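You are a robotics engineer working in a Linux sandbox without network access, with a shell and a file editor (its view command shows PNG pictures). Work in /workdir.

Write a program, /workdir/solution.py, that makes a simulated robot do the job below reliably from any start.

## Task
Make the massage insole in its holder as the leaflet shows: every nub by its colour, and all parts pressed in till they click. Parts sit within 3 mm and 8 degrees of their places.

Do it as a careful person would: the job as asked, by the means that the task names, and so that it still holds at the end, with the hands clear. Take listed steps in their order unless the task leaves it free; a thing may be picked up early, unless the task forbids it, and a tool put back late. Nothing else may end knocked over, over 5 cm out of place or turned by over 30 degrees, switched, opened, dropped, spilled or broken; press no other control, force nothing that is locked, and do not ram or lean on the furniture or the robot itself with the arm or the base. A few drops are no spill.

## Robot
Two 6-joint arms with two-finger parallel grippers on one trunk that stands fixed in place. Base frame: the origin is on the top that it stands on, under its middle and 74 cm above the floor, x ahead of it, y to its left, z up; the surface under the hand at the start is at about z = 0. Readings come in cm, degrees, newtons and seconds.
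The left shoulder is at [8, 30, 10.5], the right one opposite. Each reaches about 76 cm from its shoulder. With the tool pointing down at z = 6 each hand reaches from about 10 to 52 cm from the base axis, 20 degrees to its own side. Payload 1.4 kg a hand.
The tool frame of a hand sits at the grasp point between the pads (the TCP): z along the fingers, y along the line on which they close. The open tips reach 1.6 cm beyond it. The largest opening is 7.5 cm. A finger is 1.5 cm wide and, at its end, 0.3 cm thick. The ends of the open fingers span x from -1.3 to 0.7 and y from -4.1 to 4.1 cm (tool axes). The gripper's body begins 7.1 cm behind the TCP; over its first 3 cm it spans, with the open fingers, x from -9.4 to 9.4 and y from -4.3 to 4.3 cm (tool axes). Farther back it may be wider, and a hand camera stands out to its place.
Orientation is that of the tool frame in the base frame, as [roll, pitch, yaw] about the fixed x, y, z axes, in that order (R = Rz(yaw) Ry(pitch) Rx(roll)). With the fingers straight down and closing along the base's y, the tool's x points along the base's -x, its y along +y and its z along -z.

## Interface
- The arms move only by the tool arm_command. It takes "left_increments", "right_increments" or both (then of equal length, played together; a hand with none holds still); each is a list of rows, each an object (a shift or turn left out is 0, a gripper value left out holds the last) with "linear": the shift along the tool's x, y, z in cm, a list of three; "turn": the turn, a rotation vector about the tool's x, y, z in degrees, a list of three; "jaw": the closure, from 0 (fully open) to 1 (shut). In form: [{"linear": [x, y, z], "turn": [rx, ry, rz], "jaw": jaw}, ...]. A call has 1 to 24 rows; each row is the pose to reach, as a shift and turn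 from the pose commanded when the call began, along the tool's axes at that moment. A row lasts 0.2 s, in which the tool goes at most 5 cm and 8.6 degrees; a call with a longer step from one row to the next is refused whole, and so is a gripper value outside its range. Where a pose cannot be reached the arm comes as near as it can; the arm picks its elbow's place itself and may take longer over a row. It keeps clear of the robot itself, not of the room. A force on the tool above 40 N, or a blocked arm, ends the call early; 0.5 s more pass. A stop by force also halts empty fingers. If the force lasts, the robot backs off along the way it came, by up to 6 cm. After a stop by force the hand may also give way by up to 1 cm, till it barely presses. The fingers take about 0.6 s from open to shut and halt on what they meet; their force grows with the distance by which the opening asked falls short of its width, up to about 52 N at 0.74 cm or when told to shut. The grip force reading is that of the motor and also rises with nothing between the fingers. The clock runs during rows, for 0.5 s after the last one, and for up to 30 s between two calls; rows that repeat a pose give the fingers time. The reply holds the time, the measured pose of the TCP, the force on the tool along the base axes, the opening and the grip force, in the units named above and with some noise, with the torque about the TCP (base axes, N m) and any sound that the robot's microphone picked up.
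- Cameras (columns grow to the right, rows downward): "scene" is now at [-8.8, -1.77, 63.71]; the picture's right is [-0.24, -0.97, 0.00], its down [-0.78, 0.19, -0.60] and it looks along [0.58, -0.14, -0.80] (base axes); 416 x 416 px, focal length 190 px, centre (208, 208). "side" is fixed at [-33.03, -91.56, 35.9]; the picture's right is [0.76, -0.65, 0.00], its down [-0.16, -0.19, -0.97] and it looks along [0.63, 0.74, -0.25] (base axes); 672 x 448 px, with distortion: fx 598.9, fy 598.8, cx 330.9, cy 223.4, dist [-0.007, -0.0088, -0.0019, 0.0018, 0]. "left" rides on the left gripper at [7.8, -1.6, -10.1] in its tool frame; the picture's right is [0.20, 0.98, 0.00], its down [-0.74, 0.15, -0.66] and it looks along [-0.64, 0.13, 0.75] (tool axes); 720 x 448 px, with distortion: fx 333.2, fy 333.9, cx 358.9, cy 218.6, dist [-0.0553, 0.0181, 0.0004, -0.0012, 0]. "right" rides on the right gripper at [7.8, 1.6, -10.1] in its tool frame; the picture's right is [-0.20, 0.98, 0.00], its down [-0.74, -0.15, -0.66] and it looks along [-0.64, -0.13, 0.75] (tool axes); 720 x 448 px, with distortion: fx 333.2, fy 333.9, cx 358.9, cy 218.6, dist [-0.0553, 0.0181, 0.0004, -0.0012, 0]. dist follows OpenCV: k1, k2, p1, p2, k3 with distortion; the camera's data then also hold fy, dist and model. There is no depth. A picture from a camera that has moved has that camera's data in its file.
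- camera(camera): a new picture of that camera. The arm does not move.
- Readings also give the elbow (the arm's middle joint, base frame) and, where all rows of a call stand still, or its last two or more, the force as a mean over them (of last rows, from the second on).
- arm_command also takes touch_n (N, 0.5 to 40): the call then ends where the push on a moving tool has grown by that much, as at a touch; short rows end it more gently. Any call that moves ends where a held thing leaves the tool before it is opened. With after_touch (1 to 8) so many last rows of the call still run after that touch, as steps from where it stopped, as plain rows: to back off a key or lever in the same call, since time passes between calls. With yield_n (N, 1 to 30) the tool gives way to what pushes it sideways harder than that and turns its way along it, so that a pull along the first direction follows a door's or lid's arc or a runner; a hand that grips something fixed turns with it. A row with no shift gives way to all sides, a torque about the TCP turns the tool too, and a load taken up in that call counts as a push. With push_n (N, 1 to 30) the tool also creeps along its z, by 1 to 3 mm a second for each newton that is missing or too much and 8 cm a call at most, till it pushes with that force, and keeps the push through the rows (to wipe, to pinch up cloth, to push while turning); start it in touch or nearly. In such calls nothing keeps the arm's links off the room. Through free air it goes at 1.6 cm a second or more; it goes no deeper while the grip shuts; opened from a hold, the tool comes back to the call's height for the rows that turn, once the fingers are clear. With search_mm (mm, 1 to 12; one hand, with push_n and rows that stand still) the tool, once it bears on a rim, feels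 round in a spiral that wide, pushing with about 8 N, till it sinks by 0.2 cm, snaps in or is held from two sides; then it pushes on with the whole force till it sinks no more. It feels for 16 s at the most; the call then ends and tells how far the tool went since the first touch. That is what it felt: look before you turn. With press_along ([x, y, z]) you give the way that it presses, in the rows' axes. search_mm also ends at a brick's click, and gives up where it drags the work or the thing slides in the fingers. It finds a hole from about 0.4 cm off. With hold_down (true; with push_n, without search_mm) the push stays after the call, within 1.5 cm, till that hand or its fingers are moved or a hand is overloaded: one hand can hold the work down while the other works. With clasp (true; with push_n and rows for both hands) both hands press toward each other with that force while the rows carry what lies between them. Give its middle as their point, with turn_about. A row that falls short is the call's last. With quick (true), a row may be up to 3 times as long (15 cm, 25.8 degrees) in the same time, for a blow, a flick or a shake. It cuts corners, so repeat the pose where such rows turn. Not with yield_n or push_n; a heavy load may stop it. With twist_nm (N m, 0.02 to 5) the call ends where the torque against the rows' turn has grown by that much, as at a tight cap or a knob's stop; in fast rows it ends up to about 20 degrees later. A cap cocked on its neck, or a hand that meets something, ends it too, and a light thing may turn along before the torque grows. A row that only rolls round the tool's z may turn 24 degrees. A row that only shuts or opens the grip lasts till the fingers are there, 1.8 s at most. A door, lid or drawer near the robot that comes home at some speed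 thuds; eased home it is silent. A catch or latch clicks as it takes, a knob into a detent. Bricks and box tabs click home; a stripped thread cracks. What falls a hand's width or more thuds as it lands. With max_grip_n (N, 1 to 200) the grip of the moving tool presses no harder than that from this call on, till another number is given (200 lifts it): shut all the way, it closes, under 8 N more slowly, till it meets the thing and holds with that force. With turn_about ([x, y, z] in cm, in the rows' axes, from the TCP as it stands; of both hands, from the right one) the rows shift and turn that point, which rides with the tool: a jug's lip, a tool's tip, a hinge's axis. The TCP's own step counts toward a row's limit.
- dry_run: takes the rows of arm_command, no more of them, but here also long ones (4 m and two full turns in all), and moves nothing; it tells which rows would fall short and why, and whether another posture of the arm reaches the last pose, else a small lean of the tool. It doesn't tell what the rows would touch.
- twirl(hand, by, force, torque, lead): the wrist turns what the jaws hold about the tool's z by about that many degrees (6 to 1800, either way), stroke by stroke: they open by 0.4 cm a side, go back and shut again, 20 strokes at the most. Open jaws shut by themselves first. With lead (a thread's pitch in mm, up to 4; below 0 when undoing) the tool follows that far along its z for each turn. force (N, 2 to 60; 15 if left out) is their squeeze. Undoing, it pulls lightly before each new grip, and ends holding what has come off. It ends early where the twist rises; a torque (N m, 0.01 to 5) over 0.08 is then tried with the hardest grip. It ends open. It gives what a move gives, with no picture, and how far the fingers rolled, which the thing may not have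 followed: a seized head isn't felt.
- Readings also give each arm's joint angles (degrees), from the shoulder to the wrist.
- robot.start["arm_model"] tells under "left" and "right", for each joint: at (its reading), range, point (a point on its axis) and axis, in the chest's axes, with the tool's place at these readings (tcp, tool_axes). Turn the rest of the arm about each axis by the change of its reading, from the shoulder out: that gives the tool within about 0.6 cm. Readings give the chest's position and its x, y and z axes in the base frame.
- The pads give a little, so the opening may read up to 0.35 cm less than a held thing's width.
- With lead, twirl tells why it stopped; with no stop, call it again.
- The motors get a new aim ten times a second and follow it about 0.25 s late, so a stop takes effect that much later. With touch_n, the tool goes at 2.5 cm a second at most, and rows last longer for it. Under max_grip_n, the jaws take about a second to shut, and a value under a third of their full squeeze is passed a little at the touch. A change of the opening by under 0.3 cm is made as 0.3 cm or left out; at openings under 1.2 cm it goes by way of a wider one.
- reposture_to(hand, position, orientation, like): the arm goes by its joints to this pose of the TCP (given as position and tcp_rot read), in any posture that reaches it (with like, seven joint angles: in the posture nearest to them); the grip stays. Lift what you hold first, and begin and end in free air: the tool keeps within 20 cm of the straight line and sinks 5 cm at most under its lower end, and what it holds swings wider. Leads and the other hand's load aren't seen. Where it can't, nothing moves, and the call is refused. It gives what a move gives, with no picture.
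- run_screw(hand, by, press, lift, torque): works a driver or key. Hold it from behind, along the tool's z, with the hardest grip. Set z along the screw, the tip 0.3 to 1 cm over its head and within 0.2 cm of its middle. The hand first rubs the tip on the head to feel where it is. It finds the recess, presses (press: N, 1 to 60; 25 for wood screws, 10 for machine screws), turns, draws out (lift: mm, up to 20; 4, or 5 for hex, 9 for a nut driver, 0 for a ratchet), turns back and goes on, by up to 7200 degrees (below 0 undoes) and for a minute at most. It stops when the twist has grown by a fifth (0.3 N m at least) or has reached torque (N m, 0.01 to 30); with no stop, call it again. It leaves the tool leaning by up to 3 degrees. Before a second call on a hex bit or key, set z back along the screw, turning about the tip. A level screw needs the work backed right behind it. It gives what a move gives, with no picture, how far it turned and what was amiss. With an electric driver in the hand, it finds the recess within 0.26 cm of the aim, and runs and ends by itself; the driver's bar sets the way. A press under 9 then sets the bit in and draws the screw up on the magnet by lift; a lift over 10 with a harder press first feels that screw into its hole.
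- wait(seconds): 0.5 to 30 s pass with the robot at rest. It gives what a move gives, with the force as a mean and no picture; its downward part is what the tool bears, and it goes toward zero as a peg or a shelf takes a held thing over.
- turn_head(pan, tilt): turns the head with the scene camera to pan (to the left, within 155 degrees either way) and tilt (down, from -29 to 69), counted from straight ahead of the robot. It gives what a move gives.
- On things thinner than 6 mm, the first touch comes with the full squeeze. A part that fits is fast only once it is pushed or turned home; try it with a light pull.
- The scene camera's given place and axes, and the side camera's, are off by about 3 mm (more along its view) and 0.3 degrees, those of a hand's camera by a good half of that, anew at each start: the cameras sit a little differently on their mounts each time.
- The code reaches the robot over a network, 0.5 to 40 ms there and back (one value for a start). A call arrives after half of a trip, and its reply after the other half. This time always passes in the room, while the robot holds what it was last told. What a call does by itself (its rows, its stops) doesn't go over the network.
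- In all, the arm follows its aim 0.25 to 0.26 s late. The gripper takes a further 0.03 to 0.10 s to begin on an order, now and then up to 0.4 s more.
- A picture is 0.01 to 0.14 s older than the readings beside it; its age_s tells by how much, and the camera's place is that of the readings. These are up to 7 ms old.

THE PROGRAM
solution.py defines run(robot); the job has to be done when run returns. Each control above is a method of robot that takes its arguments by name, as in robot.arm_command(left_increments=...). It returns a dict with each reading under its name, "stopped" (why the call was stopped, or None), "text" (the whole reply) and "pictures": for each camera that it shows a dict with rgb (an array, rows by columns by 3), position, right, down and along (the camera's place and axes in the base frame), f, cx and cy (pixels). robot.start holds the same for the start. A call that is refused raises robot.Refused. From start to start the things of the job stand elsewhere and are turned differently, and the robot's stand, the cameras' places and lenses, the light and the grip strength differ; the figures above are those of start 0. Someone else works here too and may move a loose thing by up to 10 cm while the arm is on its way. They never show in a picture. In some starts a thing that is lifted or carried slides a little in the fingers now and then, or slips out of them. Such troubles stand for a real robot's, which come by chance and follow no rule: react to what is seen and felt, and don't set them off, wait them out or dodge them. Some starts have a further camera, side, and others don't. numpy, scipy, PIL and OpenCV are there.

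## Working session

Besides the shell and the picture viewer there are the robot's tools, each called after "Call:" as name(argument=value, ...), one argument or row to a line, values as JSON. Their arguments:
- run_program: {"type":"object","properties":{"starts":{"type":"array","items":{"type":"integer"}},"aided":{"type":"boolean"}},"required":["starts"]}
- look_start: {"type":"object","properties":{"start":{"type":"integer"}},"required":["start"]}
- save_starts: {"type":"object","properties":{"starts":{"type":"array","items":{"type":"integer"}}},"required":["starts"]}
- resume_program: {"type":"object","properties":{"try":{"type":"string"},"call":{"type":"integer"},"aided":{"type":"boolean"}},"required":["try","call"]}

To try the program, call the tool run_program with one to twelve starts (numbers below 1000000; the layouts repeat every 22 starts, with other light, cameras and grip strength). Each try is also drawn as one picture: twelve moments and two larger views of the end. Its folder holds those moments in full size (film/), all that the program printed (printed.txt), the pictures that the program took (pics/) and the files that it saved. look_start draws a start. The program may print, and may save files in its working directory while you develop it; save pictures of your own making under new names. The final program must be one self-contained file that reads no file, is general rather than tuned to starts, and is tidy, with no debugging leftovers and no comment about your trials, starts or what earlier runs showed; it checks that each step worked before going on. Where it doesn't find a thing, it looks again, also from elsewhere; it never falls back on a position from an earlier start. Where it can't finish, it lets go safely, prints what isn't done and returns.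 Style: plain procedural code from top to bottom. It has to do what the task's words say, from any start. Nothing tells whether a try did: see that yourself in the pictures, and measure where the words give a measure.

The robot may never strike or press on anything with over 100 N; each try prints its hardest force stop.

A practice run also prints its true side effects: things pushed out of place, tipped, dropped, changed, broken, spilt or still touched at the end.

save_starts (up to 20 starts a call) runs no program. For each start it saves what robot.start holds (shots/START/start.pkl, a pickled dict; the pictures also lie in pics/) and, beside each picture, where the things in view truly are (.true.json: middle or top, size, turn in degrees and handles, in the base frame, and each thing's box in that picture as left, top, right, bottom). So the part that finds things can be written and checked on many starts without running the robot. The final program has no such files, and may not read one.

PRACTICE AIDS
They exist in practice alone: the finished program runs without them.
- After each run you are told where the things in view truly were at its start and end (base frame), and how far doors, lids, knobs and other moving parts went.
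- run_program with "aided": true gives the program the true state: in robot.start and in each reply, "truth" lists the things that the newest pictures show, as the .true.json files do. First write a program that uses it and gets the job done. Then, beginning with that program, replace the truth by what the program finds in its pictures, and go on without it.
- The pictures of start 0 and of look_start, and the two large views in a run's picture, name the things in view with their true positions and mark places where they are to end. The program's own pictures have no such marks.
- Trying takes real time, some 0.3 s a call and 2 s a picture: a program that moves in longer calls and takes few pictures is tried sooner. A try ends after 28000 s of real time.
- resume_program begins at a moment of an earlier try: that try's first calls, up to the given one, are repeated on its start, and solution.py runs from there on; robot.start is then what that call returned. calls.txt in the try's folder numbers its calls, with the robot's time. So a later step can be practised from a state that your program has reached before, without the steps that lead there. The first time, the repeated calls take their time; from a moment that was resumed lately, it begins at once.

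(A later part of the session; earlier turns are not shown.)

Call:
run_program(
  starts=[0,5,11,1,6,13,19,9],
)

```text
start 0: the program ran to its end; ended at 582 s after 387 calls; force stops 0; side effects: none; picture: runs/030_start0/film.png
truly, at the start (base frame, cm): insole holder middle [31.5, -19.1, 1.5], turned -87.0 degrees; moulded footbed middle [30.6, 7.5, 2.1], turned -93.0 degrees; heel cushion middle [24.3, 20.7, 1.9], turned -93.0 degrees; arch support middle [36.3, 20.0, 2.1], turned -93.0 degrees; black massage nub middle [26.2, -33.5, 2.1], turned -89.0 degrees; yellow massage nub middle [38.2, -33.4, 2.1], turned -89.0 degrees; blue massage nub middle [20.2, -33.6, 2.1], turned -89.0 degrees; black massage nub middle [32.3, -39.4, 2.1], turned -89.0 degrees; yellow massage nub middle [26.3, -39.5, 2.1], turned -89.0 degrees; yellow massage nub middle [20.3, -39.6, 2.1], turned -89.0 degrees; blue massage nub middle [32.3, -45.4, 2.1], turned -89.0 degrees; blue massage nub middle [26.3, -45.5, 2.1], turned -89.0 degrees; black massage nub middle [20.3, -45.6, 2.1], turned -89.0 degrees; black massage nub middle [32.2, -33.4, 2.1], turned -89.0 degrees; footbed board middle [30.9, 13.3, 0.9], turned -93.0 degrees; work t-shirt middle [30.2, 48.2, 4.8], its own corners (two of the hem, then the upper outer ends) [[31.1, 38.8, 0.8], [28.3, 49.2, 0.6], [43.1, 40.1, 1.6], [24.3, 41.3, 0.5]], the middle of its top edge [33.5, 59.2, 0.8], 12% lying open
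truly, at the end (base frame, cm): insole holder middle [31.5, -19.1, 1.5], turned -87.0 degrees; moulded footbed middle [31.6, -20.0, 2.4], turned -88.0 degrees; heel cushion middle [21.7, -19.4, 2.9], turned -90.0 degrees; arch support middle [29.1, -20.0, 3.1], turned -88.0 degrees; black massage nub middle [39.4, -19.5, 3.1], turned -58.0 degrees; yellow massage nub middle [42.1, -20.7, 3.1], turned -72.0 degrees; blue massage nub middle [35.9, -22.9, 3.1], turned 4.0 degrees; black massage nub middle [33.4, -20.1, 3.1], turned -59.0 degrees; yellow massage nub middle [39.0, -22.5, 3.1], turned -42.0 degrees; yellow massage nub middle [35.8, -17.0, 3.1], turned 18.0 degrees; blue massage nub middle [39.0, -16.6, 3.1], turned -23.0 degrees; blue massage nub middle [36.4, -19.9, 3.1], turned -42.0 degrees; black massage nub middle [25.2, -19.5, 3.1], turned -12.0 degrees; black massage nub middle [42.1, -17.7, 3.1], turned -73.0 degrees; work t-shirt middle [30.2, 48.2, 4.8], its own corners (two of the hem, then the upper outer ends) [[31.1, 38.8, 0.8], [28.3, 49.2, 0.6], [43.1, 40.1, 1.6], [24.3, 41.3, 0.5]], the middle of its top edge [33.5, 59.2, 0.8], 12% lying open; laundry tub middle [32.5, 49.0, 4.3], turned 0.0 degrees

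start 5: the program ran to its end; ended at 1003 s after 653 calls; force stops 0; side effects: none; picture: runs/030_start5/film.png
truly, at the start (base frame, cm): insole holder middle [32.2, 11.7, 1.5], turned -85.0 degrees; moulded footbed middle [31.1, 27.7, 2.1], turned -90.0 degrees; heel cushion middle [24.0, 40.5, 1.9], turned -90.0 degrees; arch support middle [36.0, 40.5, 2.1], turned -90.0 degrees; black massage nub middle [28.2, -13.2, 2.1], turned -92.0 degrees; yellow massage nub middle [40.2, -13.7, 2.1], turned -92.0 degrees; blue massage nub middle [22.2, -13.0, 2.1], turned -92.0 degrees; black massage nub middle [34.0, -19.5, 2.1], turned -92.0 degrees; yellow massage nub middle [28.0, -19.2, 2.1], turned -92.0 degrees; yellow massage nub middle [22.0, -19.0, 2.1], turned -92.0 degrees; blue massage nub middle [33.7, -25.5, 2.1], turned -92.0 degrees; blue massage nub middle [27.7, -25.2, 2.1], turned -92.0 degrees; black massage nub middle [21.7, -25.0, 2.1], turned -92.0 degrees; black massage nub middle [34.2, -13.5, 2.1], turned -92.0 degrees; footbed board middle [31.0, 33.5, 0.9], turned -90.0 degrees; nub board middle [30.9, -20.8, 0.9], turned -92.0 degrees
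truly, at the end (base frame, cm): insole holder middle [32.2, 11.7, 1.5], turned -85.0 degrees; moulded footbed middle [32.3, 10.8, 2.4], turned -85.0 degrees; heel cushion middle [22.4, 11.0, 2.9], turned -132.0 degrees; arch support middle [29.9, 10.7, 3.1], turned -84.0 degrees; black massage nub middle [40.1, 11.6, 3.1], turned -55.0 degrees; yellow massage nub middle [42.8, 10.5, 3.1], turned -69.0 degrees; blue massage nub middle [36.7, 8.1, 3.1], turned -56.0 degrees; black massage nub middle [25.9, 11.0, 3.1], turned 145.0 degrees; yellow massage nub middle [39.9, 8.6, 3.1], turned -67.0 degrees; yellow massage nub middle [36.4, 14.0, 3.1], turned -44.0 degrees; blue massage nub middle [39.6, 14.6, 3.1], turned -54.0 degrees; blue massage nub middle [37.2, 11.1, 3.1], turned -25.0 degrees; black massage nub middle [34.2, 10.8, 3.1], turned -25.0 degrees; black massage nub middle [42.8, 13.5, 3.1], turned -56.0 degrees; work t-shirt middle [30.2, 68.2, 4.8], its own corners (two of the hem, then the upper outer ends) [[31.1, 58.8, 0.8], [28.3, 69.2, 0.6], [43.1, 60.1, 1.6], [24.3, 61.3, 0.5]], the middle of its top edge [33.5, 79.2, 0.8], 12% lying open; laundry tub middle [32.5, 69.0, 4.3], turned 0.0 degrees

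start 11: the program ran to its end; ended at 968 s after 620 calls; force stops 0; side effects: none; picture: runs/030_start11/film.png
truly, at the start (base frame, cm): insole holder middle [31.6, 8.7, 1.5], turned -92.0 degrees; moulded footbed middle [31.8, 26.5, 2.1], turned -91.0 degrees; heel cushion middle [25.0, 39.4, 1.9], turned -91.0 degrees; arch support middle [37.0, 39.2, 2.1], turned -91.0 degrees; black massage nub middle [24.9, -15.2, 2.1], turned -77.0 degrees; yellow massage nub middle [36.6, -12.6, 2.1], turned -77.0 degrees; blue massage nub middle [19.0, -16.5, 2.1], turned -77.0 degrees; black massage nub middle [32.0, -19.8, 2.1], turned -77.0 degrees; yellow massage nub middle [26.2, -21.1, 2.1], turned -77.0 degrees; yellow massage nub middle [20.3, -22.4, 2.1], turned -77.0 degrees; blue massage nub middle [33.3, -25.6, 2.1], turned -77.0 degrees; blue massage nub middle [27.5, -26.9, 2.1], turned -77.0 degrees; black massage nub middle [21.6, -28.2, 2.1], turned -77.0 degrees; black massage nub middle [30.7, -13.9, 2.1], turned -77.0 degrees; footbed board middle [31.9, 32.3, 0.9], turned -91.0 degrees; nub board middle [29.4, -21.9, 0.9], turned -77.0 degrees
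truly, at the end (base frame, cm): insole holder middle [31.6, 8.7, 1.5], turned -92.0 degrees; moulded footbed middle [31.6, 7.9, 2.4], turned -93.0 degrees; heel cushion middle [21.8, 9.4, 2.9], turned -98.0 degrees; arch support middle [29.1, 8.1, 3.1], turned -93.0 degrees; black massage nub middle [39.4, 7.7, 3.1], turned -152.0 degrees; yellow massage nub middle [42.0, 6.2, 3.1], turned -170.0 degrees; blue massage nub middle [35.6, 4.6, 3.1], turned -136.0 degrees; black massage nub middle [33.4, 7.7, 3.1], turned -135.0 degrees; yellow massage nub middle [38.8, 4.7, 3.1], turned -166.0 degrees; yellow massage nub middle [36.1, 10.5, 3.1], turned -2.0 degrees; blue massage nub middle [39.3, 10.6, 3.1], turned -49.0 degrees; blue massage nub middle [36.4, 7.5, 3.1], turned -32.0 degrees; black massage nub middle [25.3, 9.0, 3.1], turned -2.0 degrees; black massage nub middle [42.3, 9.2, 3.1], turned -47.0 degrees; work t-shirt middle [30.2, 68.2, 4.8], its own corners (two of the hem, then the upper outer ends) [[31.1, 58.8, 0.8], [28.3, 69.2, 0.6], [43.1, 60.1, 1.6], [24.3, 61.3, 0.5]], the middle of its top edge [33.5, 79.2, 0.8], 12% lying open; laundry tub middle [32.5, 69.0, 4.3], turned 0.0 degrees

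start 1: the program ran to its end; ended at 1334 s after 899 calls; force stops 0; side effects: none; picture: runs/030_start1/film.png
truly, at the start (base frame, cm): insole holder middle [32.0, 7.7, 1.5], turned -94.0 degrees; moulded footbed middle [31.8, 26.6, 2.1], turned -88.0 degrees; heel cushion middle [24.2, 39.2, 1.9], turned -88.0 degrees; arch support middle [36.2, 39.6, 2.1], turned -88.0 degrees; black massage nub middle [27.9, -15.5, 2.1], turned -92.0 degrees; yellow massage nub middle [39.9, -16.0, 2.1], turned -92.0 degrees; blue massage nub middle [21.9, -15.3, 2.1], turned -92.0 degrees; black massage nub middle [33.7, -21.7, 2.1], turned -92.0 degrees; yellow massage nub middle [27.7, -21.5, 2.1], turned -92.0 degrees; yellow massage nub middle [21.7, -21.3, 2.1], turned -92.0 degrees; blue massage nub middle [33.5, -27.7, 2.1], turned -92.0 degrees; blue massage nub middle [27.5, -27.5, 2.1], turned -92.0 degrees; black massage nub middle [21.5, -27.3, 2.1], turned -92.0 degrees; black massage nub middle [33.9, -15.7, 2.1], turned -92.0 degrees; footbed board middle [31.5, 32.4, 0.9], turned -88.0 degrees; nub board middle [30.6, -23.1, 0.9], turned -92.0 degrees
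truly, at the end (base frame, cm): insole holder middle [32.0, 7.7, 1.5], turned -94.0 degrees; moulded footbed middle [32.1, 7.0, 2.4], turned -94.0 degrees; heel cushion middle [22.7, 8.7, 3.6], turned 119.0 degrees; arch support middle [36.2, 39.6, 2.1], turned -88.0 degrees; black massage nub middle [27.9, -15.5, 2.1], turned -92.0 degrees; yellow massage nub middle [39.9, -16.0, 2.1], turned -92.0 degrees; blue massage nub middle [21.9, -15.3, 2.1], turned -92.0 degrees; black massage nub middle [25.9, 8.3, 3.1], turned -34.0 degrees; yellow massage nub middle [27.7, -21.5, 2.1], turned -92.0 degrees; yellow massage nub middle [21.7, -21.3, 2.1], turned -92.0 degrees; blue massage nub middle [33.5, -27.7, 2.1], turned -92.0 degrees; blue massage nub middle [27.5, -27.5, 2.1], turned -92.0 degrees; black massage nub middle [21.5, -27.3, 2.1], turned -92.0 degrees; black massage nub middle [33.9, -15.7, 2.1], turned -92.0 degrees; work t-shirt middle [30.2, 68.2, 4.8], its own corners (two of the hem, then the upper outer ends) [[31.1, 58.8, 0.8], [28.3, 69.2, 0.6], [43.1, 60.1, 1.6], [24.3, 61.3, 0.5]], the middle of its top edge [33.5, 79.2, 0.8], 12% lying open; laundry tub middle [32.5, 69.0, 4.3], turned 0.0 degrees
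Stopped: the heel cushion does not click in. Not done: heel cushion, arch support, black nub, black nub, black nub, blue nub, blue nub, blue nub, yellow nub, yellow nub, yellow nub, last check

start 6: the program ran to its end; ended at 685 s after 459 calls; force stops 0; side effects: none; picture: runs/030_start6/film.png
truly, at the start (base frame, cm): insole holder middle [32.3, -18.7, 1.5], turned -90.0 degrees; moulded footbed middle [32.8, 6.1, 2.1], turned -89.0 degrees; heel cushion middle [25.5, 18.8, 1.9], turned -89.0 degrees; arch support middle [37.5, 19.0, 2.1], turned -89.0 degrees; black massage nub middle [27.1, -33.4, 2.1], turned -93.0 degrees; yellow massage nub middle [39.1, -33.9, 2.1], turned -93.0 degrees; blue massage nub middle [21.1, -33.1, 2.1], turned -93.0 degrees; black massage nub middle [32.8, -39.6, 2.1], turned -93.0 degrees; yellow massage nub middle [26.8, -39.4, 2.1], turned -93.0 degrees; yellow massage nub middle [20.8, -39.1, 2.1], turned -93.0 degrees; blue massage nub middle [32.6, -45.6, 2.1], turned -93.0 degrees; blue massage nub middle [26.6, -45.4, 2.1], turned -93.0 degrees; black massage nub middle [20.6, -45.1, 2.1], turned -93.0 degrees; black massage nub middle [33.1, -33.6, 2.1], turned -93.0 degrees; footbed board middle [32.7, 11.9, 0.9], turned -89.0 degrees; work t-shirt middle [30.2, 48.2, 4.8], its own corners (two of the hem, then the upper outer ends) [[31.1, 38.8, 0.8], [28.3, 49.2, 0.6], [43.1, 40.1, 1.6], [24.3, 41.3, 0.5]], the middle of its top edge [33.5, 59.2, 0.8], 12% lying open
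truly, at the end (base frame, cm): insole holder middle [32.3, -18.7, 1.5], turned -90.0 degrees; moulded footbed middle [32.3, -19.5, 2.4], turned -90.0 degrees; heel cushion middle [22.5, -18.6, 2.9], turned -81.0 degrees; arch support middle [29.9, -19.4, 3.1], turned -90.0 degrees; black massage nub middle [40.2, -19.4, 3.1], turned -75.0 degrees; yellow massage nub middle [42.8, -20.8, 3.1], turned -75.0 degrees; blue massage nub middle [36.5, -22.6, 3.1], turned -30.0 degrees; black massage nub middle [34.2, -19.7, 3.1], turned -60.0 degrees; yellow massage nub middle [39.7, -22.4, 3.1], turned -60.0 degrees; yellow massage nub middle [36.7, -16.7, 3.1], turned -15.0 degrees; blue massage nub middle [39.8, -16.5, 3.1], turned 171.0 degrees; blue massage nub middle [37.2, -19.7, 3.1], turned -45.0 degrees; black massage nub middle [26.0, -18.8, 3.1], turned -15.0 degrees; black massage nub middle [43.0, -17.7, 3.1], turned -75.0 degrees; work t-shirt middle [30.2, 48.2, 4.8], its own corners (two of the hem, then the upper outer ends) [[31.1, 38.8, 0.8], [28.3, 49.2, 0.6], [43.1, 40.1, 1.6], [24.3, 41.3, 0.5]], the middle of its top edge [33.5, 59.2, 0.8], 12% lying open; laundry tub middle [32.5, 49.0, 4.3], turned 0.0 degrees

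start 13: the program ran to its end; ended at 856 s after 541 calls; force stops 0; side effects: none; picture: runs/030_start13/film.png
truly, at the start (base frame, cm): insole holder middle [31.7, 7.9, 1.5], turned -104.0 degrees; moulded footbed middle [31.0, 26.6, 2.1], turned -92.0 degrees; heel cushion middle [24.3, 39.6, 1.9], turned -92.0 degrees; arch support middle [36.3, 39.2, 2.1], turned -92.0 degrees; black massage nub middle [25.9, -15.9, 2.1], turned -80.0 degrees; yellow massage nub middle [37.7, -13.8, 2.1], turned -80.0 degrees; blue massage nub middle [20.0, -16.9, 2.1], turned -80.0 degrees; black massage nub middle [32.9, -20.7, 2.1], turned -80.0 degrees; yellow massage nub middle [27.0, -21.8, 2.1], turned -80.0 degrees; yellow massage nub middle [21.0, -22.8, 2.1], turned -80.0 degrees; blue massage nub middle [33.9, -26.6, 2.1], turned -80.0 degrees; blue massage nub middle [28.0, -27.7, 2.1], turned -80.0 degrees; black massage nub middle [22.1, -28.7, 2.1], turned -80.0 degrees; black massage nub middle [31.8, -14.8, 2.1], turned -80.0 degrees; footbed board middle [31.1, 32.4, 0.9], turned -92.0 degrees; nub board middle [30.2, -22.7, 0.9], turned -80.0 degrees
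truly, at the end (base frame, cm): insole holder middle [31.7, 7.9, 1.5], turned -104.0 degrees; moulded footbed middle [31.6, 7.0, 2.4], turned -103.0 degrees; heel cushion middle [22.3, 10.3, 2.9], turned -110.0 degrees; arch support middle [29.2, 7.7, 3.1], turned -102.0 degrees; black massage nub middle [39.3, 5.3, 3.1], turned -72.0 degrees; yellow massage nub middle [41.5, 3.4, 3.1], turned -57.0 degrees; blue massage nub middle [34.9, 3.0, 3.1], turned 3.0 degrees; black massage nub middle [33.4, 6.4, 3.1], turned -9.0 degrees; yellow massage nub middle [38.1, 2.5, 3.1], turned -133.0 degrees; yellow massage nub middle [36.5, 8.7, 3.1], turned -13.0 degrees; blue massage nub middle [39.6, 8.2, 3.1], turned -42.0 degrees; blue massage nub middle [36.3, 5.7, 3.1], turned -43.0 degrees; black massage nub middle [25.6, 9.2, 3.1], turned -12.0 degrees; black massage nub middle [42.4, 6.3, 3.1], turned -57.0 degrees; work t-shirt middle [30.2, 68.2, 4.8], its own corners (two of the hem, then the upper outer ends) [[31.1, 58.8, 0.8], [28.3, 69.2, 0.6], [43.1, 60.1, 1.6], [24.3, 61.3, 0.5]], the middle of its top edge [33.5, 79.2, 0.8], 12% lying open; laundry tub middle [32.5, 69.0, 4.3], turned 0.0 degrees

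start 19: the program ran to its end; ended at 1744 s after 1079 calls; force stops 0; side effects: none; picture: runs/030_start19/film.png
truly, at the start (base frame, cm): insole holder middle [31.2, -20.5, 1.5], turned -88.0 degrees; moulded footbed middle [31.5, 6.3, 2.1], turned -86.0 degrees; heel cushion middle [23.7, 18.7, 1.9], turned -86.0 degrees; arch support middle [35.7, 19.4, 2.1], turned -86.0 degrees; black massage nub middle [26.4, -35.5, 2.1], turned -85.0 degrees; yellow massage nub middle [38.4, -34.6, 2.1], turned -85.0 degrees; blue massage nub middle [20.4, -36.0, 2.1], turned -85.0 degrees; black massage nub middle [32.9, -41.1, 2.1], turned -85.0 degrees; yellow massage nub middle [26.9, -41.5, 2.1], turned -85.0 degrees; yellow massage nub middle [20.9, -42.0, 2.1], turned -85.0 degrees; blue massage nub middle [33.3, -47.0, 2.1], turned -85.0 degrees; blue massage nub middle [27.4, -47.5, 2.1], turned -85.0 degrees; black massage nub middle [21.4, -48.0, 2.1], turned -85.0 degrees; black massage nub middle [32.4, -35.1, 2.1], turned -85.0 degrees; work t-shirt middle [30.2, 48.2, 4.8], its own corners (two of the hem, then the upper outer ends) [[31.1, 38.8, 0.8], [28.3, 49.2, 0.6], [43.1, 40.1, 1.6], [24.3, 41.3, 0.5]], the middle of its top edge [33.5, 59.2, 0.8], 12% lying open; footbed board middle [31.1, 12.1, 0.9], turned -86.0 degrees
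truly, at the end (base frame, cm): insole holder middle [31.2, -20.5, 1.5], turned -88.0 degrees; moulded footbed middle [31.3, -21.4, 2.4], turned -88.0 degrees; heel cushion middle [21.4, -20.7, 2.9], turned -82.0 degrees; arch support middle [28.6, -21.4, 3.8], turned 92.0 degrees; black massage nub middle [26.4, -35.5, 2.1], turned -85.0 degrees; yellow massage nub middle [38.4, -34.6, 2.1], turned -85.0 degrees; blue massage nub middle [20.4, -36.0, 2.1], turned -85.0 degrees; black massage nub middle [32.9, -41.1, 2.1], turned -85.0 degrees; yellow massage nub middle [26.9, -41.5, 2.1], turned -85.0 degrees; yellow massage nub middle [20.9, -42.0, 2.1], turned -85.0 degrees; blue massage nub middle [33.3, -47.0, 2.1], turned -85.0 degrees; blue massage nub middle [27.4, -47.5, 2.1], turned -85.0 degrees; black massage nub middle [24.9, -20.8, 3.1], turned -12.0 degrees; black massage nub middle [32.4, -35.1, 2.1], turned -85.0 degrees; work t-shirt middle [30.2, 48.2, 4.8], its own corners (two of the hem, then the upper outer ends) [[31.1, 38.8, 0.8], [28.3, 49.2, 0.6], [43.1, 40.1, 1.6], [24.3, 41.3, 0.5]], the middle of its top edge [33.5, 59.2, 0.8], 12% lying open; laundry tub middle [32.5, 49.0, 4.3], turned 0.0 degrees
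Stopped: the arch support does not click in. Not done: arch support, black nub, black nub, black nub, blue nub, blue nub, blue nub, yellow nub, yellow nub, yellow nub, last check

start 9: the program ran to its end; ended at 925 s after 610 calls; force stops 0; side effects: none; picture: runs/030_start9/film.png
truly, at the start (base frame, cm): insole holder middle [31.8, 7.9, 1.5], turned -89.0 degrees; moulded footbed middle [30.8, 24.1, 2.1], turned -94.0 degrees; heel cushion middle [24.6, 37.3, 1.9], turned -94.0 degrees; arch support middle [36.6, 36.5, 2.1], turned -94.0 degrees; black massage nub middle [27.4, -13.2, 2.1], turned -88.0 degrees; yellow massage nub middle [39.4, -12.8, 2.1], turned -88.0 degrees; blue massage nub middle [21.4, -13.4, 2.1], turned -88.0 degrees; black massage nub middle [33.6, -19.0, 2.1], turned -88.0 degrees; yellow massage nub middle [27.6, -19.2, 2.1], turned -88.0 degrees; yellow massage nub middle [21.6, -19.4, 2.1], turned -88.0 degrees; blue massage nub middle [33.8, -25.0, 2.1], turned -88.0 degrees; blue massage nub middle [27.8, -25.2, 2.1], turned -88.0 degrees; black massage nub middle [21.8, -25.4, 2.1], turned -88.0 degrees; black massage nub middle [33.4, -13.0, 2.1], turned -88.0 degrees; footbed board middle [31.1, 29.9, 0.9], turned -94.0 degrees; nub board middle [30.7, -20.6, 0.9], turned -88.0 degrees
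truly, at the end (base frame, cm): insole holder middle [31.8, 7.9, 1.5], turned -89.0 degrees; moulded footbed middle [31.9, 7.2, 2.4], turned -89.0 degrees; heel cushion middle [22.0, 8.0, 2.9], turned -94.0 degrees; arch support middle [29.4, 7.2, 3.1], turned -90.0 degrees; black massage nub middle [39.7, 7.4, 3.1], turned -131.0 degrees; yellow massage nub middle [42.3, 6.0, 3.1], turned -73.0 degrees; blue massage nub middle [36.0, 4.1, 3.1], turned -89.0 degrees; black massage nub middle [33.7, 7.0, 3.1], turned -133.0 degrees; yellow massage nub middle [39.2, 4.3, 3.1], turned 16.0 degrees; yellow massage nub middle [36.2, 10.0, 3.1], turned -29.0 degrees; blue massage nub middle [39.4, 10.4, 3.1], turned -61.0 degrees; blue massage nub middle [36.7, 7.1, 3.1], turned -163.0 degrees; black massage nub middle [25.5, 7.8, 3.1], turned 1.0 degrees; black massage nub middle [42.5, 9.1, 3.1], turned -60.0 degrees; work t-shirt middle [30.2, 68.2, 4.8], its own corners (two of the hem, then the upper outer ends) [[31.1, 58.8, 0.8], [28.3, 69.2, 0.6], [43.1, 60.1, 1.6], [24.3, 61.3, 0.5]], the middle of its top edge [33.5, 79.2, 0.8], 12% lying open; laundry tub middle [32.5, 69.0, 4.3], turned 0.0 degrees
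```

```bash
cd /workdir/dev; cat final.sh; ./final.sh; wc /workdir/solution.py; sed -n 1,420p /workdir/solution.py
```

```text
#!/bin/bash
cd /workdir/dev; cat p[0-9]_*.py | grep -v '#DBG$' > ../solution.py; python3 -m py_compile ../solution.py && wc -l ../solution.py
awk 'length>120{print FILENAME": "FNR": "length}' ../solution.py; grep -n "say(\|DBG" ../solution.py
1440 ../solution.py
 1440  8933 69884 /workdir/solution.py
"""Assemble the massage insole in its holder, in the order of the leaflet.

The head's camera finds the things roughly. The hands' cameras find them exactly, by laying their known outlines onto
the edges in a picture. A part is set into its hole by light touches, and is pressed till its click is heard.

Lengths are in cm, angles in degrees and forces in N. A pose is a 4 x 4 matrix, in the base frame if no other is named.
"""
import re
from contextlib import suppress
from copy import copy
from dataclasses import dataclass
from itertools import product
from types import SimpleNamespace

import cv2
import numpy as np
from scipy.interpolate import CubicSpline
from scipy.ndimage import gaussian_filter1d
from scipy.spatial.transform import Rotation

# The footbed, in its own frame: x toward the toes, z = 0 on its upper face.
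OUTLINE = [(12.65, 0.53), (12.15, 2.09), (10.99, 3.26), (9.25, 4.07), (7.41, 4.56), (5.45, 4.59), (3.25, 4.21),
           (0.98, 3.74), (-1.05, 3.46), (-2.94, 3.47), (-5.05, 3.8), (-7.33, 4.2), (-9.6, 4.18), (-11.53, 3.23),
           (-12.64, 1.35), (-12.13, -0.54), (-10.6, -1.8), (-8.5, -2.31), (-6.11, -2.5), (-4.02, -2.82),
           (-2.01, -3.32), (0.49, -3.99), (2.61, -4.43), (4.2, -4.61), (5.96, -4.59), (8.37, -4.08),
           (10.7, -2.87), (12.28, -1.23)]
FOOTBED_THICKNESS = 0.8
WAIST, WAIST_YAW = (-4.6, 0.5), -10.4
HEEL_HOLE, ARCH_SLOT = (-9.88, 1.02), (-2.46, 0.13)
HOLDER_RIM = [(-14.2, -5.6, 0), (13.95, -5.6, 0), (13.95, 7.2, 0), (-14.2, 7.2, 0)]
LEDGES = [(-3.0, 5.4, -0.2), (-6.5, -4.25, -0.2)]  # where a nub can lie on the holder, beside the footbed

# The nubs' holes with the colours that the leaflet gives them.
NUB_HOLES = {(-6.38, 0.78): 'black', (1.84, -0.19): 'black', (7.86, 0.11): 'black', (10.68, 1.77): 'black',
             (4.85, -0.16): 'blue', (7.57, 3.11): 'blue', (4.14, -3.11): 'blue',
             (4.36, 2.81): 'yellow', (7.35, -2.92): 'yellow', (10.46, -1.25): 'yellow'}

# The board that the nubs stand on, in its own frame: z = 0 on the tops of its sockets.
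SOCKETS = [(x, y) for y in (-6, 0, 6) for x in (-6, 0, 6)] + [(12, 6)]
BOARD_RIM = [(-11.4, -13.77, -0.8), (17.22, -13.77, -0.8), (17.22, 10.87, -0.8), (-11.4, 10.87, -0.8)]

# Profiles of (radius, height), with 0 where a part rests. The arch support is such a shape, stretched along x.
SOCKET = [(0.75, -0.9), (0.75, 0.0)]
NUB = [(0.607, 0.0), (0.607, 0.6), (0.59, 0.83), (0.54, 0.97), (0.45, 1.08), (0.32, 1.15), (0.14, 1.2)]
HEEL = [(1.99, 0.0), (1.99, 0.45), (1.97, 0.64), (1.92, 0.75), (1.84, 0.82), (1.72, 0.87), (1.56, 0.9)]
ARCH = [(1.27, 0.0), (1.27, 0.66), (1.21, 0.83), (1.07, 0.97), (0.84, 1.07), (0.53, 1.15), (0.0, 1.21)]
NUB_STEM = [(0.27, 0), (0.27, -0.55), (0.17, -0.7)]
HEEL_STEM = [(0.58, 0), (0.58, -0.7)]
ARCH_STEM = [(0.38, 0), (0.38, -0.7)]
ARCH_STRETCH = 1.82
STEM, MIDDLE = 0.7, 0.55  # a stem's length, and the height of a head's middle

# The ways to take a nub that lies on its side: the hand's turn from its stem, its width, and where along its axis.
LYING_GRIPS = [(0, 1.2, MIDDLE), (180, 1.2, MIDDLE), (90, 1.9, 0.25), (-90, 1.9, 0.25)]

# Colours as log(red / blue), log(green / blue), and the mix of red, green and blue in which each shade stands out.
COLOURS = {'black': (0.0, 0.0), 'blue': (-1.0, -0.45), 'yellow': (1.3, 1.1)}
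SHADES = {'bright': (0.33, 0.33, 0.33), 'dark': (-0.33, -0.33, -0.33), 'black': (-1.1, -0.2, 0.3),
          'blue': (-0.7, 0.0, 0.7), 'yellow': (0.3, 0.5, -0.8), 'orange': (0.9, -0.9, 0.0), 'green': (-0.9, 0.9, 0.0)}

# Heights above the table, and how far ahead it reaches.
HOLDER_TOP, RAIL_TOP, SOCKET_TOP = 2.0, 1.7, 1.8
TABLE_DEPTH = 54

# The arms: their links, the ranges of their joints, and where each waits while the other one works.
SIDES = {'left': 1, 'right': -1}
UPPER_ARM, FOREARM, WRIST, ELBOW_STRAIGHT = 26.4, 25.22, 7.48, 13.76
TCP_FROM_WRIST = np.array([4.4, 0.0, 16.5])
JOINT_LOW = np.array([-140, -85, 15, -87, 5, -115])
JOINT_HIGH = np.array([140, 115, 170, 87, 175, 115])
PARK_HEIGHT, PARK_RADIUS, PARK_SWING = 19.0, 30.0, 50.0

# How far friction leaves each joint behind its command, and its stiffness in N m for a degree.
LAG = np.array([0.28, 0.45, 0.62, 0.48, 0.45, 0.38])
STIFFNESS = np.array([1.4, 1.4, 1.4, 0.175, 0.175, 0.175])

# The left hand's camera (its right, down and along as columns) and the open fingers' outline, in the tool frame.
CAMERA_PLACE = (7.77, -1.62, -10.1)
CAMERA_AXES = [[0.203, -0.7383, -0.6432], [0.9792, 0.1531, 0.1333], [0.0, -0.6569, 0.754]]
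FINGER = [(0.31, 6.41, -4.55), (0.78, 4.42, -1.4), (0.73, 3.96, 1.39), (0.53, 3.76, 1.55), (-0.55, 3.7, 1.38),
          (-4.42, 3.83, -3.44)]
FINGER_ROOT = [(1.4, 6.0, -6.8), (1.6, 3.75, -6.0), (-4.6, 3.75, -6.0)]
FINGER_CORNER = (0.62, 0.0, 1.58)

# ---------------------------------------------------------------- poses and kinematics

def pose(place=(0, 0, 0), turn=(0, 0, 0)):
    result = np.eye(4)
    result[:3, :3] = cv2.Rodrigues(np.radians(np.asarray(turn, float)))[0]
    result[:3, 3] = place
    return result


def flat(x, y, z, yaw):
    return pose((x, y, z), (0, 0, yaw))


def apply(frame, points):
    return np.asarray(points, float) @ frame[:3, :3].T + frame[:3, 3]


def nudged(frame, change):
    """The frame shifted by change[:3] and turned about its own origin by change[3:], in base axes."""
    result = pose(frame[:3, 3] + change[:3], change[3:])
    result[:3, :3] = result[:3, :3] @ frame[:3, :3]
    return result


def raised(frame, height):
    return pose((0, 0, height)) @ frame


def difference(goal, start):
    """The change that nudges start onto goal."""
    turn = Rotation.from_matrix(goal[:3, :3] @ start[:3, :3].T).as_rotvec(degrees=True)
    return np.r_[goal[:3, 3] - start[:3, 3], turn]


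def yaw_of(frame):
    return np.degrees(np.arctan2(frame[1, 0], frame[0, 0]))


def heading_of(frame):
    """Which way the stem of a part points that lies on its side."""
    return np.degrees(np.arctan2(-frame[1, 2], -frame[0, 2]))


def slant_of(frame):
    return np.degrees(np.arccos(np.clip(frame[2, 2], -1, 1)))


def levelled(frame):
    return flat(*frame[:3, 3], yaw_of(frame))


def hand_pose(point, yaw, tilt, tool_point=(0, 0, 0)):
    """Fingers down, then tilted forward; the given point of the tool lies at point."""
    return flat(*point, yaw) @ pose(turn=(0, 180 - tilt, 0)) @ pose(-np.asarray(tool_point, float))


def forward(side, joints):
    links = [((6, 30 * side, 10.5), (0, 0, -side), 0), ((2, 0, 0), (0, 1, 0), 0),
             ((0, 0, UPPER_ARM), (0, 1, 0), -ELBOW_STRAIGHT), ((0, 0, FOREARM), (0, 1, 0), ELBOW_STRAIGHT),
             ((0, 0, WRIST), (-side, 0, 0), -90), ((0, 0, 0), (0, 0, -side), 0)]
    frame = np.eye(4)
    for (place, axis, zero), angle in zip(links, joints):
        frame = frame @ pose(place, np.multiply(axis, angle + zero))
    return frame @ pose(TCP_FROM_WRIST)


def inverse(side, tool):
    """Joint angles for a tool pose, elbow up. Out of reach, the elbow comes out straight."""
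    wrist = apply(tool, -TCP_FROM_WRIST) - (6, 30 * side, 10.5)
    swing = np.arctan2(wrist[1], wrist[0])
    outward, sideways = np.array([np.cos(swing), np.sin(swing), 0]), np.array([-np.sin(swing), np.cos(swing), 0])
    tool_x, tool_z = tool[:3, 0], tool[:3, 2]
    pitch = np.arctan2(tool_z @ outward, -tool_z[2])
    out, up = wrist @ outward - 2 - WRIST * np.sin(pitch), wrist[2] + WRIST * np.cos(pitch)
    bend = np.arccos(np.clip((out ** 2 + up ** 2 - UPPER_ARM ** 2 - FOREARM ** 2) / (2 * UPPER_ARM * FOREARM), -1, 1))
    lean = np.arctan2(out, up) - np.arctan2(FOREARM * np.sin(bend), UPPER_ARM + FOREARM * np.cos(bend))
    ahead = outward * np.cos(pitch) + (0, 0, np.sin(pitch))
    roll = np.arctan2(np.cross(ahead, tool_x) @ tool_z, -ahead @ tool_x)
    angles = [-side * swing, lean, bend, np.pi - pitch - lean - bend, side * np.arcsin(tool_z @ sideways), side * roll]
    return np.degrees(angles) + (0, 0, ELBOW_STRAIGHT, -ELBOW_STRAIGHT, 90, 0)


def jacobian(side, joints, point=(0, 0, 0)):
    """How a point of the tool shifts and turns for each degree of each joint."""
    frames = [forward(side, joints + 0.01 * unit) @ pose(point) for unit in np.vstack([np.zeros(6), np.eye(6)])]
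    return np.array([difference(frame, frames[0]) / 0.01 for frame in frames[1:]]).T

# ---------------------------------------------------------------- pictures

def make_view(picture, camera=None):
    """A picture with its lens and the pose of its camera (by default the pose given with it)."""
    if camera is None:
        camera = pose(picture['position'])
        axes = np.array([picture['right'], picture['down'], picture['along']]).T
        camera[:3, :3] = Rotation.from_matrix(axes).as_matrix()
    rgb = np.asarray(picture['rgb'], np.float32)
    return SimpleNamespace(rgb=rgb, grey=rgb.mean(2), soft=cv2.GaussianBlur(np.log(rgb + 10), (0, 0), 1.0),
                           camera=camera, clear=np.ones(rgb.shape[:2], np.uint8),
                           focal=np.array([picture['f'], picture.get('fy', picture['f'])]),
                           centre=np.array([picture['cx'], picture['cy']]),
                           dist=np.array(picture.get('dist', np.zeros(5)), float))


def project(view, points):
    local = (points - view.camera[:3, 3]) @ view.camera[:3, :3]
    depth = np.maximum(local[..., 2], 0.5 * np.hypot(local[..., 0], local[..., 1]) + 1e-6)
    x, y = local[..., 0] / depth, local[..., 1] / depth
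    k1, k2, p1, p2, k3 = view.dist
    r2 = x * x + y * y
    gain = 1 + r2 * (k1 + r2 * (k2 + r2 * k3))
    bent = [x * gain + 2 * p1 * x * y + p2 * (r2 + 2 * x * x), y * gain + p1 * (r2 + 2 * y * y) + 2 * p2 * x * y]
    return np.stack(bent, -1) * view.focal + view.centre


def on_level(view, pixel, z):
    """Where the ray through a pixel meets the level z."""
    normalised = np.reshape((np.asarray(pixel, float) - view.centre) / view.focal, (1, 1, 2))
    ray = view.camera[:3, :3] @ np.r_[cv2.undistortPoints(normalised, np.eye(3), view.dist).ravel(), 1]
    return view.camera[:3, 3] + ray * (z - view.camera[2, 3]) / min(ray[2], -0.01)


def sample(image, pixels):
    return cv2.remap(image, pixels.astype(np.float32), None, cv2.INTER_LINEAR, borderMode=cv2.BORDER_REPLICATE)


def in_sight(view, pixels, margin=3):
    height, width = view.clear.shape
    inside = np.all((pixels >= margin) & (pixels < (width - margin, height - margin)), axis=-1)
    columns, rows = np.moveaxis(np.clip(pixels, 0, (width - 1, height - 1)).astype(int), -1, 0)
    return inside & (view.clear[rows, columns] > 0)


def from_above(view, image, centre, radius, z, density):
    """The image laid out on the level z round centre (columns along x, rows along y), and where it is valid."""
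    steps = np.arange(-int(radius * density), int(radius * density) + 1) / density
    x, y = np.meshgrid(centre[0] + steps, centre[1] + steps)
    pixels = project(view, np.dstack([x, y, np.full_like(x, z)]))
    return sample(image, pixels), in_sight(view, pixels) & (x < TABLE_DEPTH)


# ---------------------------------------------------------------- shapes
# A contour is an array of rows (point, direction along it), with the thing on its left as seen by the camera.

def footbed_outline(count):
    spline = CubicSpline(np.arange(len(OUTLINE) + 1), OUTLINE + OUTLINE[:1], bc_type='periodic')
    steps = np.arange(count) * len(OUTLINE) / count
    along = spline(steps, 1)
    return np.c_[spline(steps), 0 * steps, along / np.linalg.norm(along, axis=1, keepdims=True), 0 * steps]


def straight_edges(corners, counts):
    rows = []
    for first, last, count in zip(np.array(corners), np.array(corners[1:]), counts):
        along = (last - first) / np.linalg.norm(last - first)
        rows += [np.r_[first + (last - first) * (k + 0.5) / count, along] for k in range(count)]
    return np.array(rows)


def hole_rim(centre, radius, count, half_length=0.0):
    angles = (np.arange(count) + 0.5) * 2 * np.pi / count
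    x = centre[0] + radius * np.cos(angles) + half_length * np.sign(np.cos(angles))
    return np.c_[x, centre[1] + radius * np.sin(angles), 0 * x, np.sin(angles), -np.cos(angles), 0 * x]


def footbed_contour(filled=()):
    rims = {HEEL_HOLE: hole_rim(HEEL_HOLE, 0.62, 16), ARCH_SLOT: hole_rim(ARCH_SLOT, 0.42, 20, 1.1)}
    rims.update({hole: hole_rim(hole, 0.31, 10) for hole in NUB_HOLES})
    return [footbed_outline(168)] + [rim for hole, rim in rims.items() if hole not in filled]


def turned(profile, stretch=1.0):
    """Points on a body turned from a profile of (radius, height) and stretched along x."""
    radius, height = np.transpose(profile)
    angle = np.linspace(0, 2 * np.pi, 36, endpoint=False)[:, None]
    return np.stack([stretch * radius * np.cos(angle), radius * np.sin(angle), height + 0 * angle], -1).reshape(-1, 3)


def silhouette(body, eye, count):
    """The contour of a convex body as seen from eye, which is given in the body's frame."""
    ahead = (body.mean(0) - eye) / np.linalg.norm(body.mean(0) - eye)
    right = np.cross(ahead, np.eye(3)[np.argmin(np.abs(ahead))])
    seen = (body - eye) @ np.c_[right, np.cross(ahead, right)] / ((body - eye) @ ahead)[:, None]
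    hull = cv2.convexHull(np.float32(seen * 1000), clockwise=True, returnPoints=False).ravel()
    hull = np.r_[hull, hull[0]]
    lengths = np.r_[0, np.cumsum(np.linalg.norm(np.diff(seen[hull], axis=0), axis=1))]

    def around(shares):
        return np.array([np.interp(shares % 1 * lengths[-1], lengths, column) for column in body[hull].T]).T

    shares = np.arange(count) / count
    along = around(shares + 0.01) - around(shares - 0.01)
    along -= np.outer(along @ ahead, ahead)
    return np.c_[around(shares), along / np.linalg.norm(along, axis=1, keepdims=True)]


def part_contour(part, eye):
    """The silhouettes of a part's head and stem, without what each covers of the other."""
    head, stem = silhouette(part.body, eye, 60), silhouette(part.stem, eye, 32)

    def beside(rows, other):
        outward = np.cross(other[:, :3] - eye, other[:, 3:])
        return rows[np.max((rows[:, :3] - eye) @ outward.T, axis=1) > 0]

    return [np.vstack([beside(head, stem), beside(stem, head)])]


def board_contour(eye, occupied):
    """The board's rim, the sockets' feet and the nubs in them. The board's frame lies on the sockets' tops."""
    contours = [straight_edges([BOARD_RIM[k - 1], BOARD_RIM[k]], [18]) for k in range(4)]
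    for socket in SOCKETS:
        shift = np.r_[socket, 0, 0, 0, 0]
        foot = silhouette(turned(SOCKET), eye - shift[:3], 24)
        top = silhouette(turned(NUB), eye - shift[:3], 24) if socket in occupied else hole_rim((0, 0), 0.33, 10)
        contours.append(np.vstack([foot[foot[:, 2] < -0.2], top]) + shift)
    return contours


# ---------------------------------------------------------------- finding and fitting

def edge_strength(rise, kind):
    """How much a rise in red, green and blue, going outward, looks like the edge of a thing of some shade."""
    return np.sqrt(np.mean(rise ** 2, -1)) if kind == 'any' else -rise @ SHADES[kind]


def normals(view, points, ahead):
    """The pixels of a contour, and the outward direction at each."""
    pixels = project(view, points)
    along = project(view, ahead) - pixels
    return pixels, along[:, ::-1] * (-1, 1) / (np.linalg.norm(along, axis=1, keepdims=True) + 1e-9)


def find_edges(view, points, ahead, kind, reach):
    """Across a contour, look for the edge within reach pixels: its offset and contrast at each point."""
    pixels, across = normals(view, points, ahead)
    along = across[:, ::-1] * (1, -1)
    steps = np.arange(-reach - 4, reach + 4.1, 0.5)
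    lines = pixels[:, None] + across[:, None] * steps[:, None]
    profiles = sum(sample(view.rgb, lines + k * along[:, None]) for k in (-1, 0, 1)) / 3
    profiles /= profiles.mean(2).max(1)[:, None, None] + 10
    if kind == 'line':
        response = -12 * gaussian_filter1d(profiles.mean(2), 3, order=2, axis=1)
    else:
        response = edge_strength(4 * gaussian_filter1d(profiles, 2, order=1, axis=1), kind)
    before, here, after = response[:, :-2], response[:, 1:-1], response[:, 2:]
    peaks = (here >= before) & (here > after) & (np.abs(steps[1:-1]) <= reach)
    best = np.arange(len(pixels)), np.argmax(peaks * here * np.exp(-0.5 * (steps[1:-1] / reach) ** 2), axis=1)
    between = 0.25 * (before - after)[best] / np.minimum((before - 2 * here + after)[best], -1e-6)
    return pixels, across, steps[1:-1][best[1]] + between.clip(-0.5, 0.5), (here * peaks)[best]


def slide(view, pixels, across, kind, reach):
    """Shift a contour as a whole, by up to reach pixels, to where it lies best on edges. Gives shift and score."""
    shifts = np.stack(np.meshgrid(*[np.arange(-reach, reach + 1)] * 2), -1).reshape(-1, 1, 2)
    rise = sample(view.soft, pixels + shifts + 1.5 * across) - sample(view.soft, pixels + shifts - 1.5 * across)
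    scores = np.tanh(edge_strength(rise, kind) / 0.25).mean(1)
    best = np.argmax(scores * (1 - 0.15 * np.sum(shifts[:, 0] ** 2, 1) / reach ** 2))
    return shifts[best, 0], scores[best]


def fit(view, shape, guess, spread, kind, reaches=(12, 8, 5, 3, 2, 2), slides=0):
    """Lay a shape onto the picture's edges, starting from a guessed pose that is good to spread (shifts, turns).

    shape(eye) gives a list of contours. In the first rounds (slides) each of them is matched as a whole.
    The result has the pose, its covariance, and the number and share of the visible points that lie on an edge.
    """
    change, stiffness = np.zeros(6), np.diag(1 / np.square(spread))
    result = SimpleNamespace(pose=guess, covariance=np.linalg.inv(stiffness), count=0, share=0.0)
    for turn, reach in enumerate(reaches):
        frame = nudged(guess, change)
        contours = shape(apply(np.linalg.inv(frame), view.camera[:3, 3]))
        rows = np.vstack([np.c_[contour, np.full(len(contour), index)] for index, contour in enumerate(contours)])
        rows = rows[in_sight(view, project(view, apply(frame, rows[:, :3])))]
        if len(rows) < 6:
            return result
        points, ahead = rows[:, :3], rows[:, :3] + 0.05 * rows[:, 3:6]
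        pixels, across, offsets, contrast = find_edges(view, apply(frame, points), apply(frame, ahead), kind, reach)
        for index in np.unique(rows[:, 6]) if turn < slides else []:
            part = rows[:, 6] == index
            shift, score = slide(view, pixels[part], across[part], kind, reach)
            offsets[part], contrast[part] = across[part] @ shift, score * 0.15 * part.sum() / len(contours[int(index)])
        moved = [project(view, apply(nudged(guess, change + 0.01 * unit), points)) for unit in np.eye(6)]
        slopes = np.sum((np.array(moved) - pixels) * across, axis=2).T / 0.01
        trust = np.clip((contrast - 0.02) / 0.08, 0, 1) / (0.25 * reach) ** 2
        step = np.zeros(6)
        for _ in range(6):
            weights = trust / (1 + ((offsets - slopes @ step) / (0.3 * reach + 0.1)) ** 2) ** 2
            information = (slopes.T * weights) @ slopes + stiffness
            step = np.linalg.solve(information, (slopes.T * weights) @ offsets - stiffness @ change)
        change += step
    matched = (np.abs(offsets - slopes @ step) < 1.0) & (contrast > 0.03)
    return SimpleNamespace(pose=nudged(guess, change), covariance=np.linalg.inv(information),
                           count=int(matched.sum()), share=matched.mean())


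def best_placement(maps, marks, centre, radius, z, yaws, density):
    """Slide and turn a set of marks over score maps. marks(yaw) gives rows (x, y, index of the map)."""
    size, span = maps[0].shape[0], 2 * int(radius * density) + 1
    corner, best = (size - span) // 2, (-np.inf, None)
    for yaw in yaws:
        rows = marks(yaw)
        total = np.zeros((span, span), np.float32)
        for x, y, index in rows:
            row, column = corner + int(round(y * density)), corner + int(round(x * density))
            total += maps[int(index)][row:row + span, column:column + span]
        _, score, _, place = cv2.minMaxLoc(total)
        if score / len(rows) > best[0]:
            best = score / len(rows), flat(*(centre[:2] + (np.array(place) - span // 2) / density), z, yaw)
    return best


def find_outline(view, kind, centre, radius, z, yaws):
    """Search for the footbed's outline: a bright shape, or the holder's white line. Gives a score and a pose."""
    density = 3 if radius > 15 else 5
    image, valid = from_above(view, np.log(view.grey + 10), centre, radius + 14, z, 2 * density)
    image = cv2.GaussianBlur(image, (0, 0), 1.2)
    valid = cv2.erode(valid.astype(np.uint8), np.ones((9, 9)))

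    def shifted(angle, distance):
        shift = np.float32([[1, 0, -np.cos(angle) * distance], [0, 1, -np.sin(angle) * distance]])
        return cv2.warpAffine(image, shift, image.shape[::-1], borderMode=cv2.BORDER_REPLICATE)

    maps = []
    for angle in np.arange(16) * np.pi / 8:
        outside, inside = shifted(angle, 4), shifted(angle, -4)
        score = (inside - outside) / 0.4 if kind == 'bright' else (image - np.maximum(inside, outside)) / 0.12
        score = cv2.dilate(np.clip(score, 0, 1) * valid, np.ones((3, 3)))
        maps.append(cv2.GaussianBlur(np.where(valid, score, 0.25).astype(np.float32), (0, 0), 1.0)[::2, ::2].copy())
    outline = footbed_outline(56)

    def marks(yaw):
        outward = np.degrees(np.arctan2(outline[:, 4], outline[:, 3])) - 90 + yaw
        return np.c_[apply(flat(0, 0, 0, yaw), outline[:, :3])[:, :2], np.round(outward / 22.5) % 16]

    return best_placement(maps, marks, centre, radius, z, yaws, density)
```

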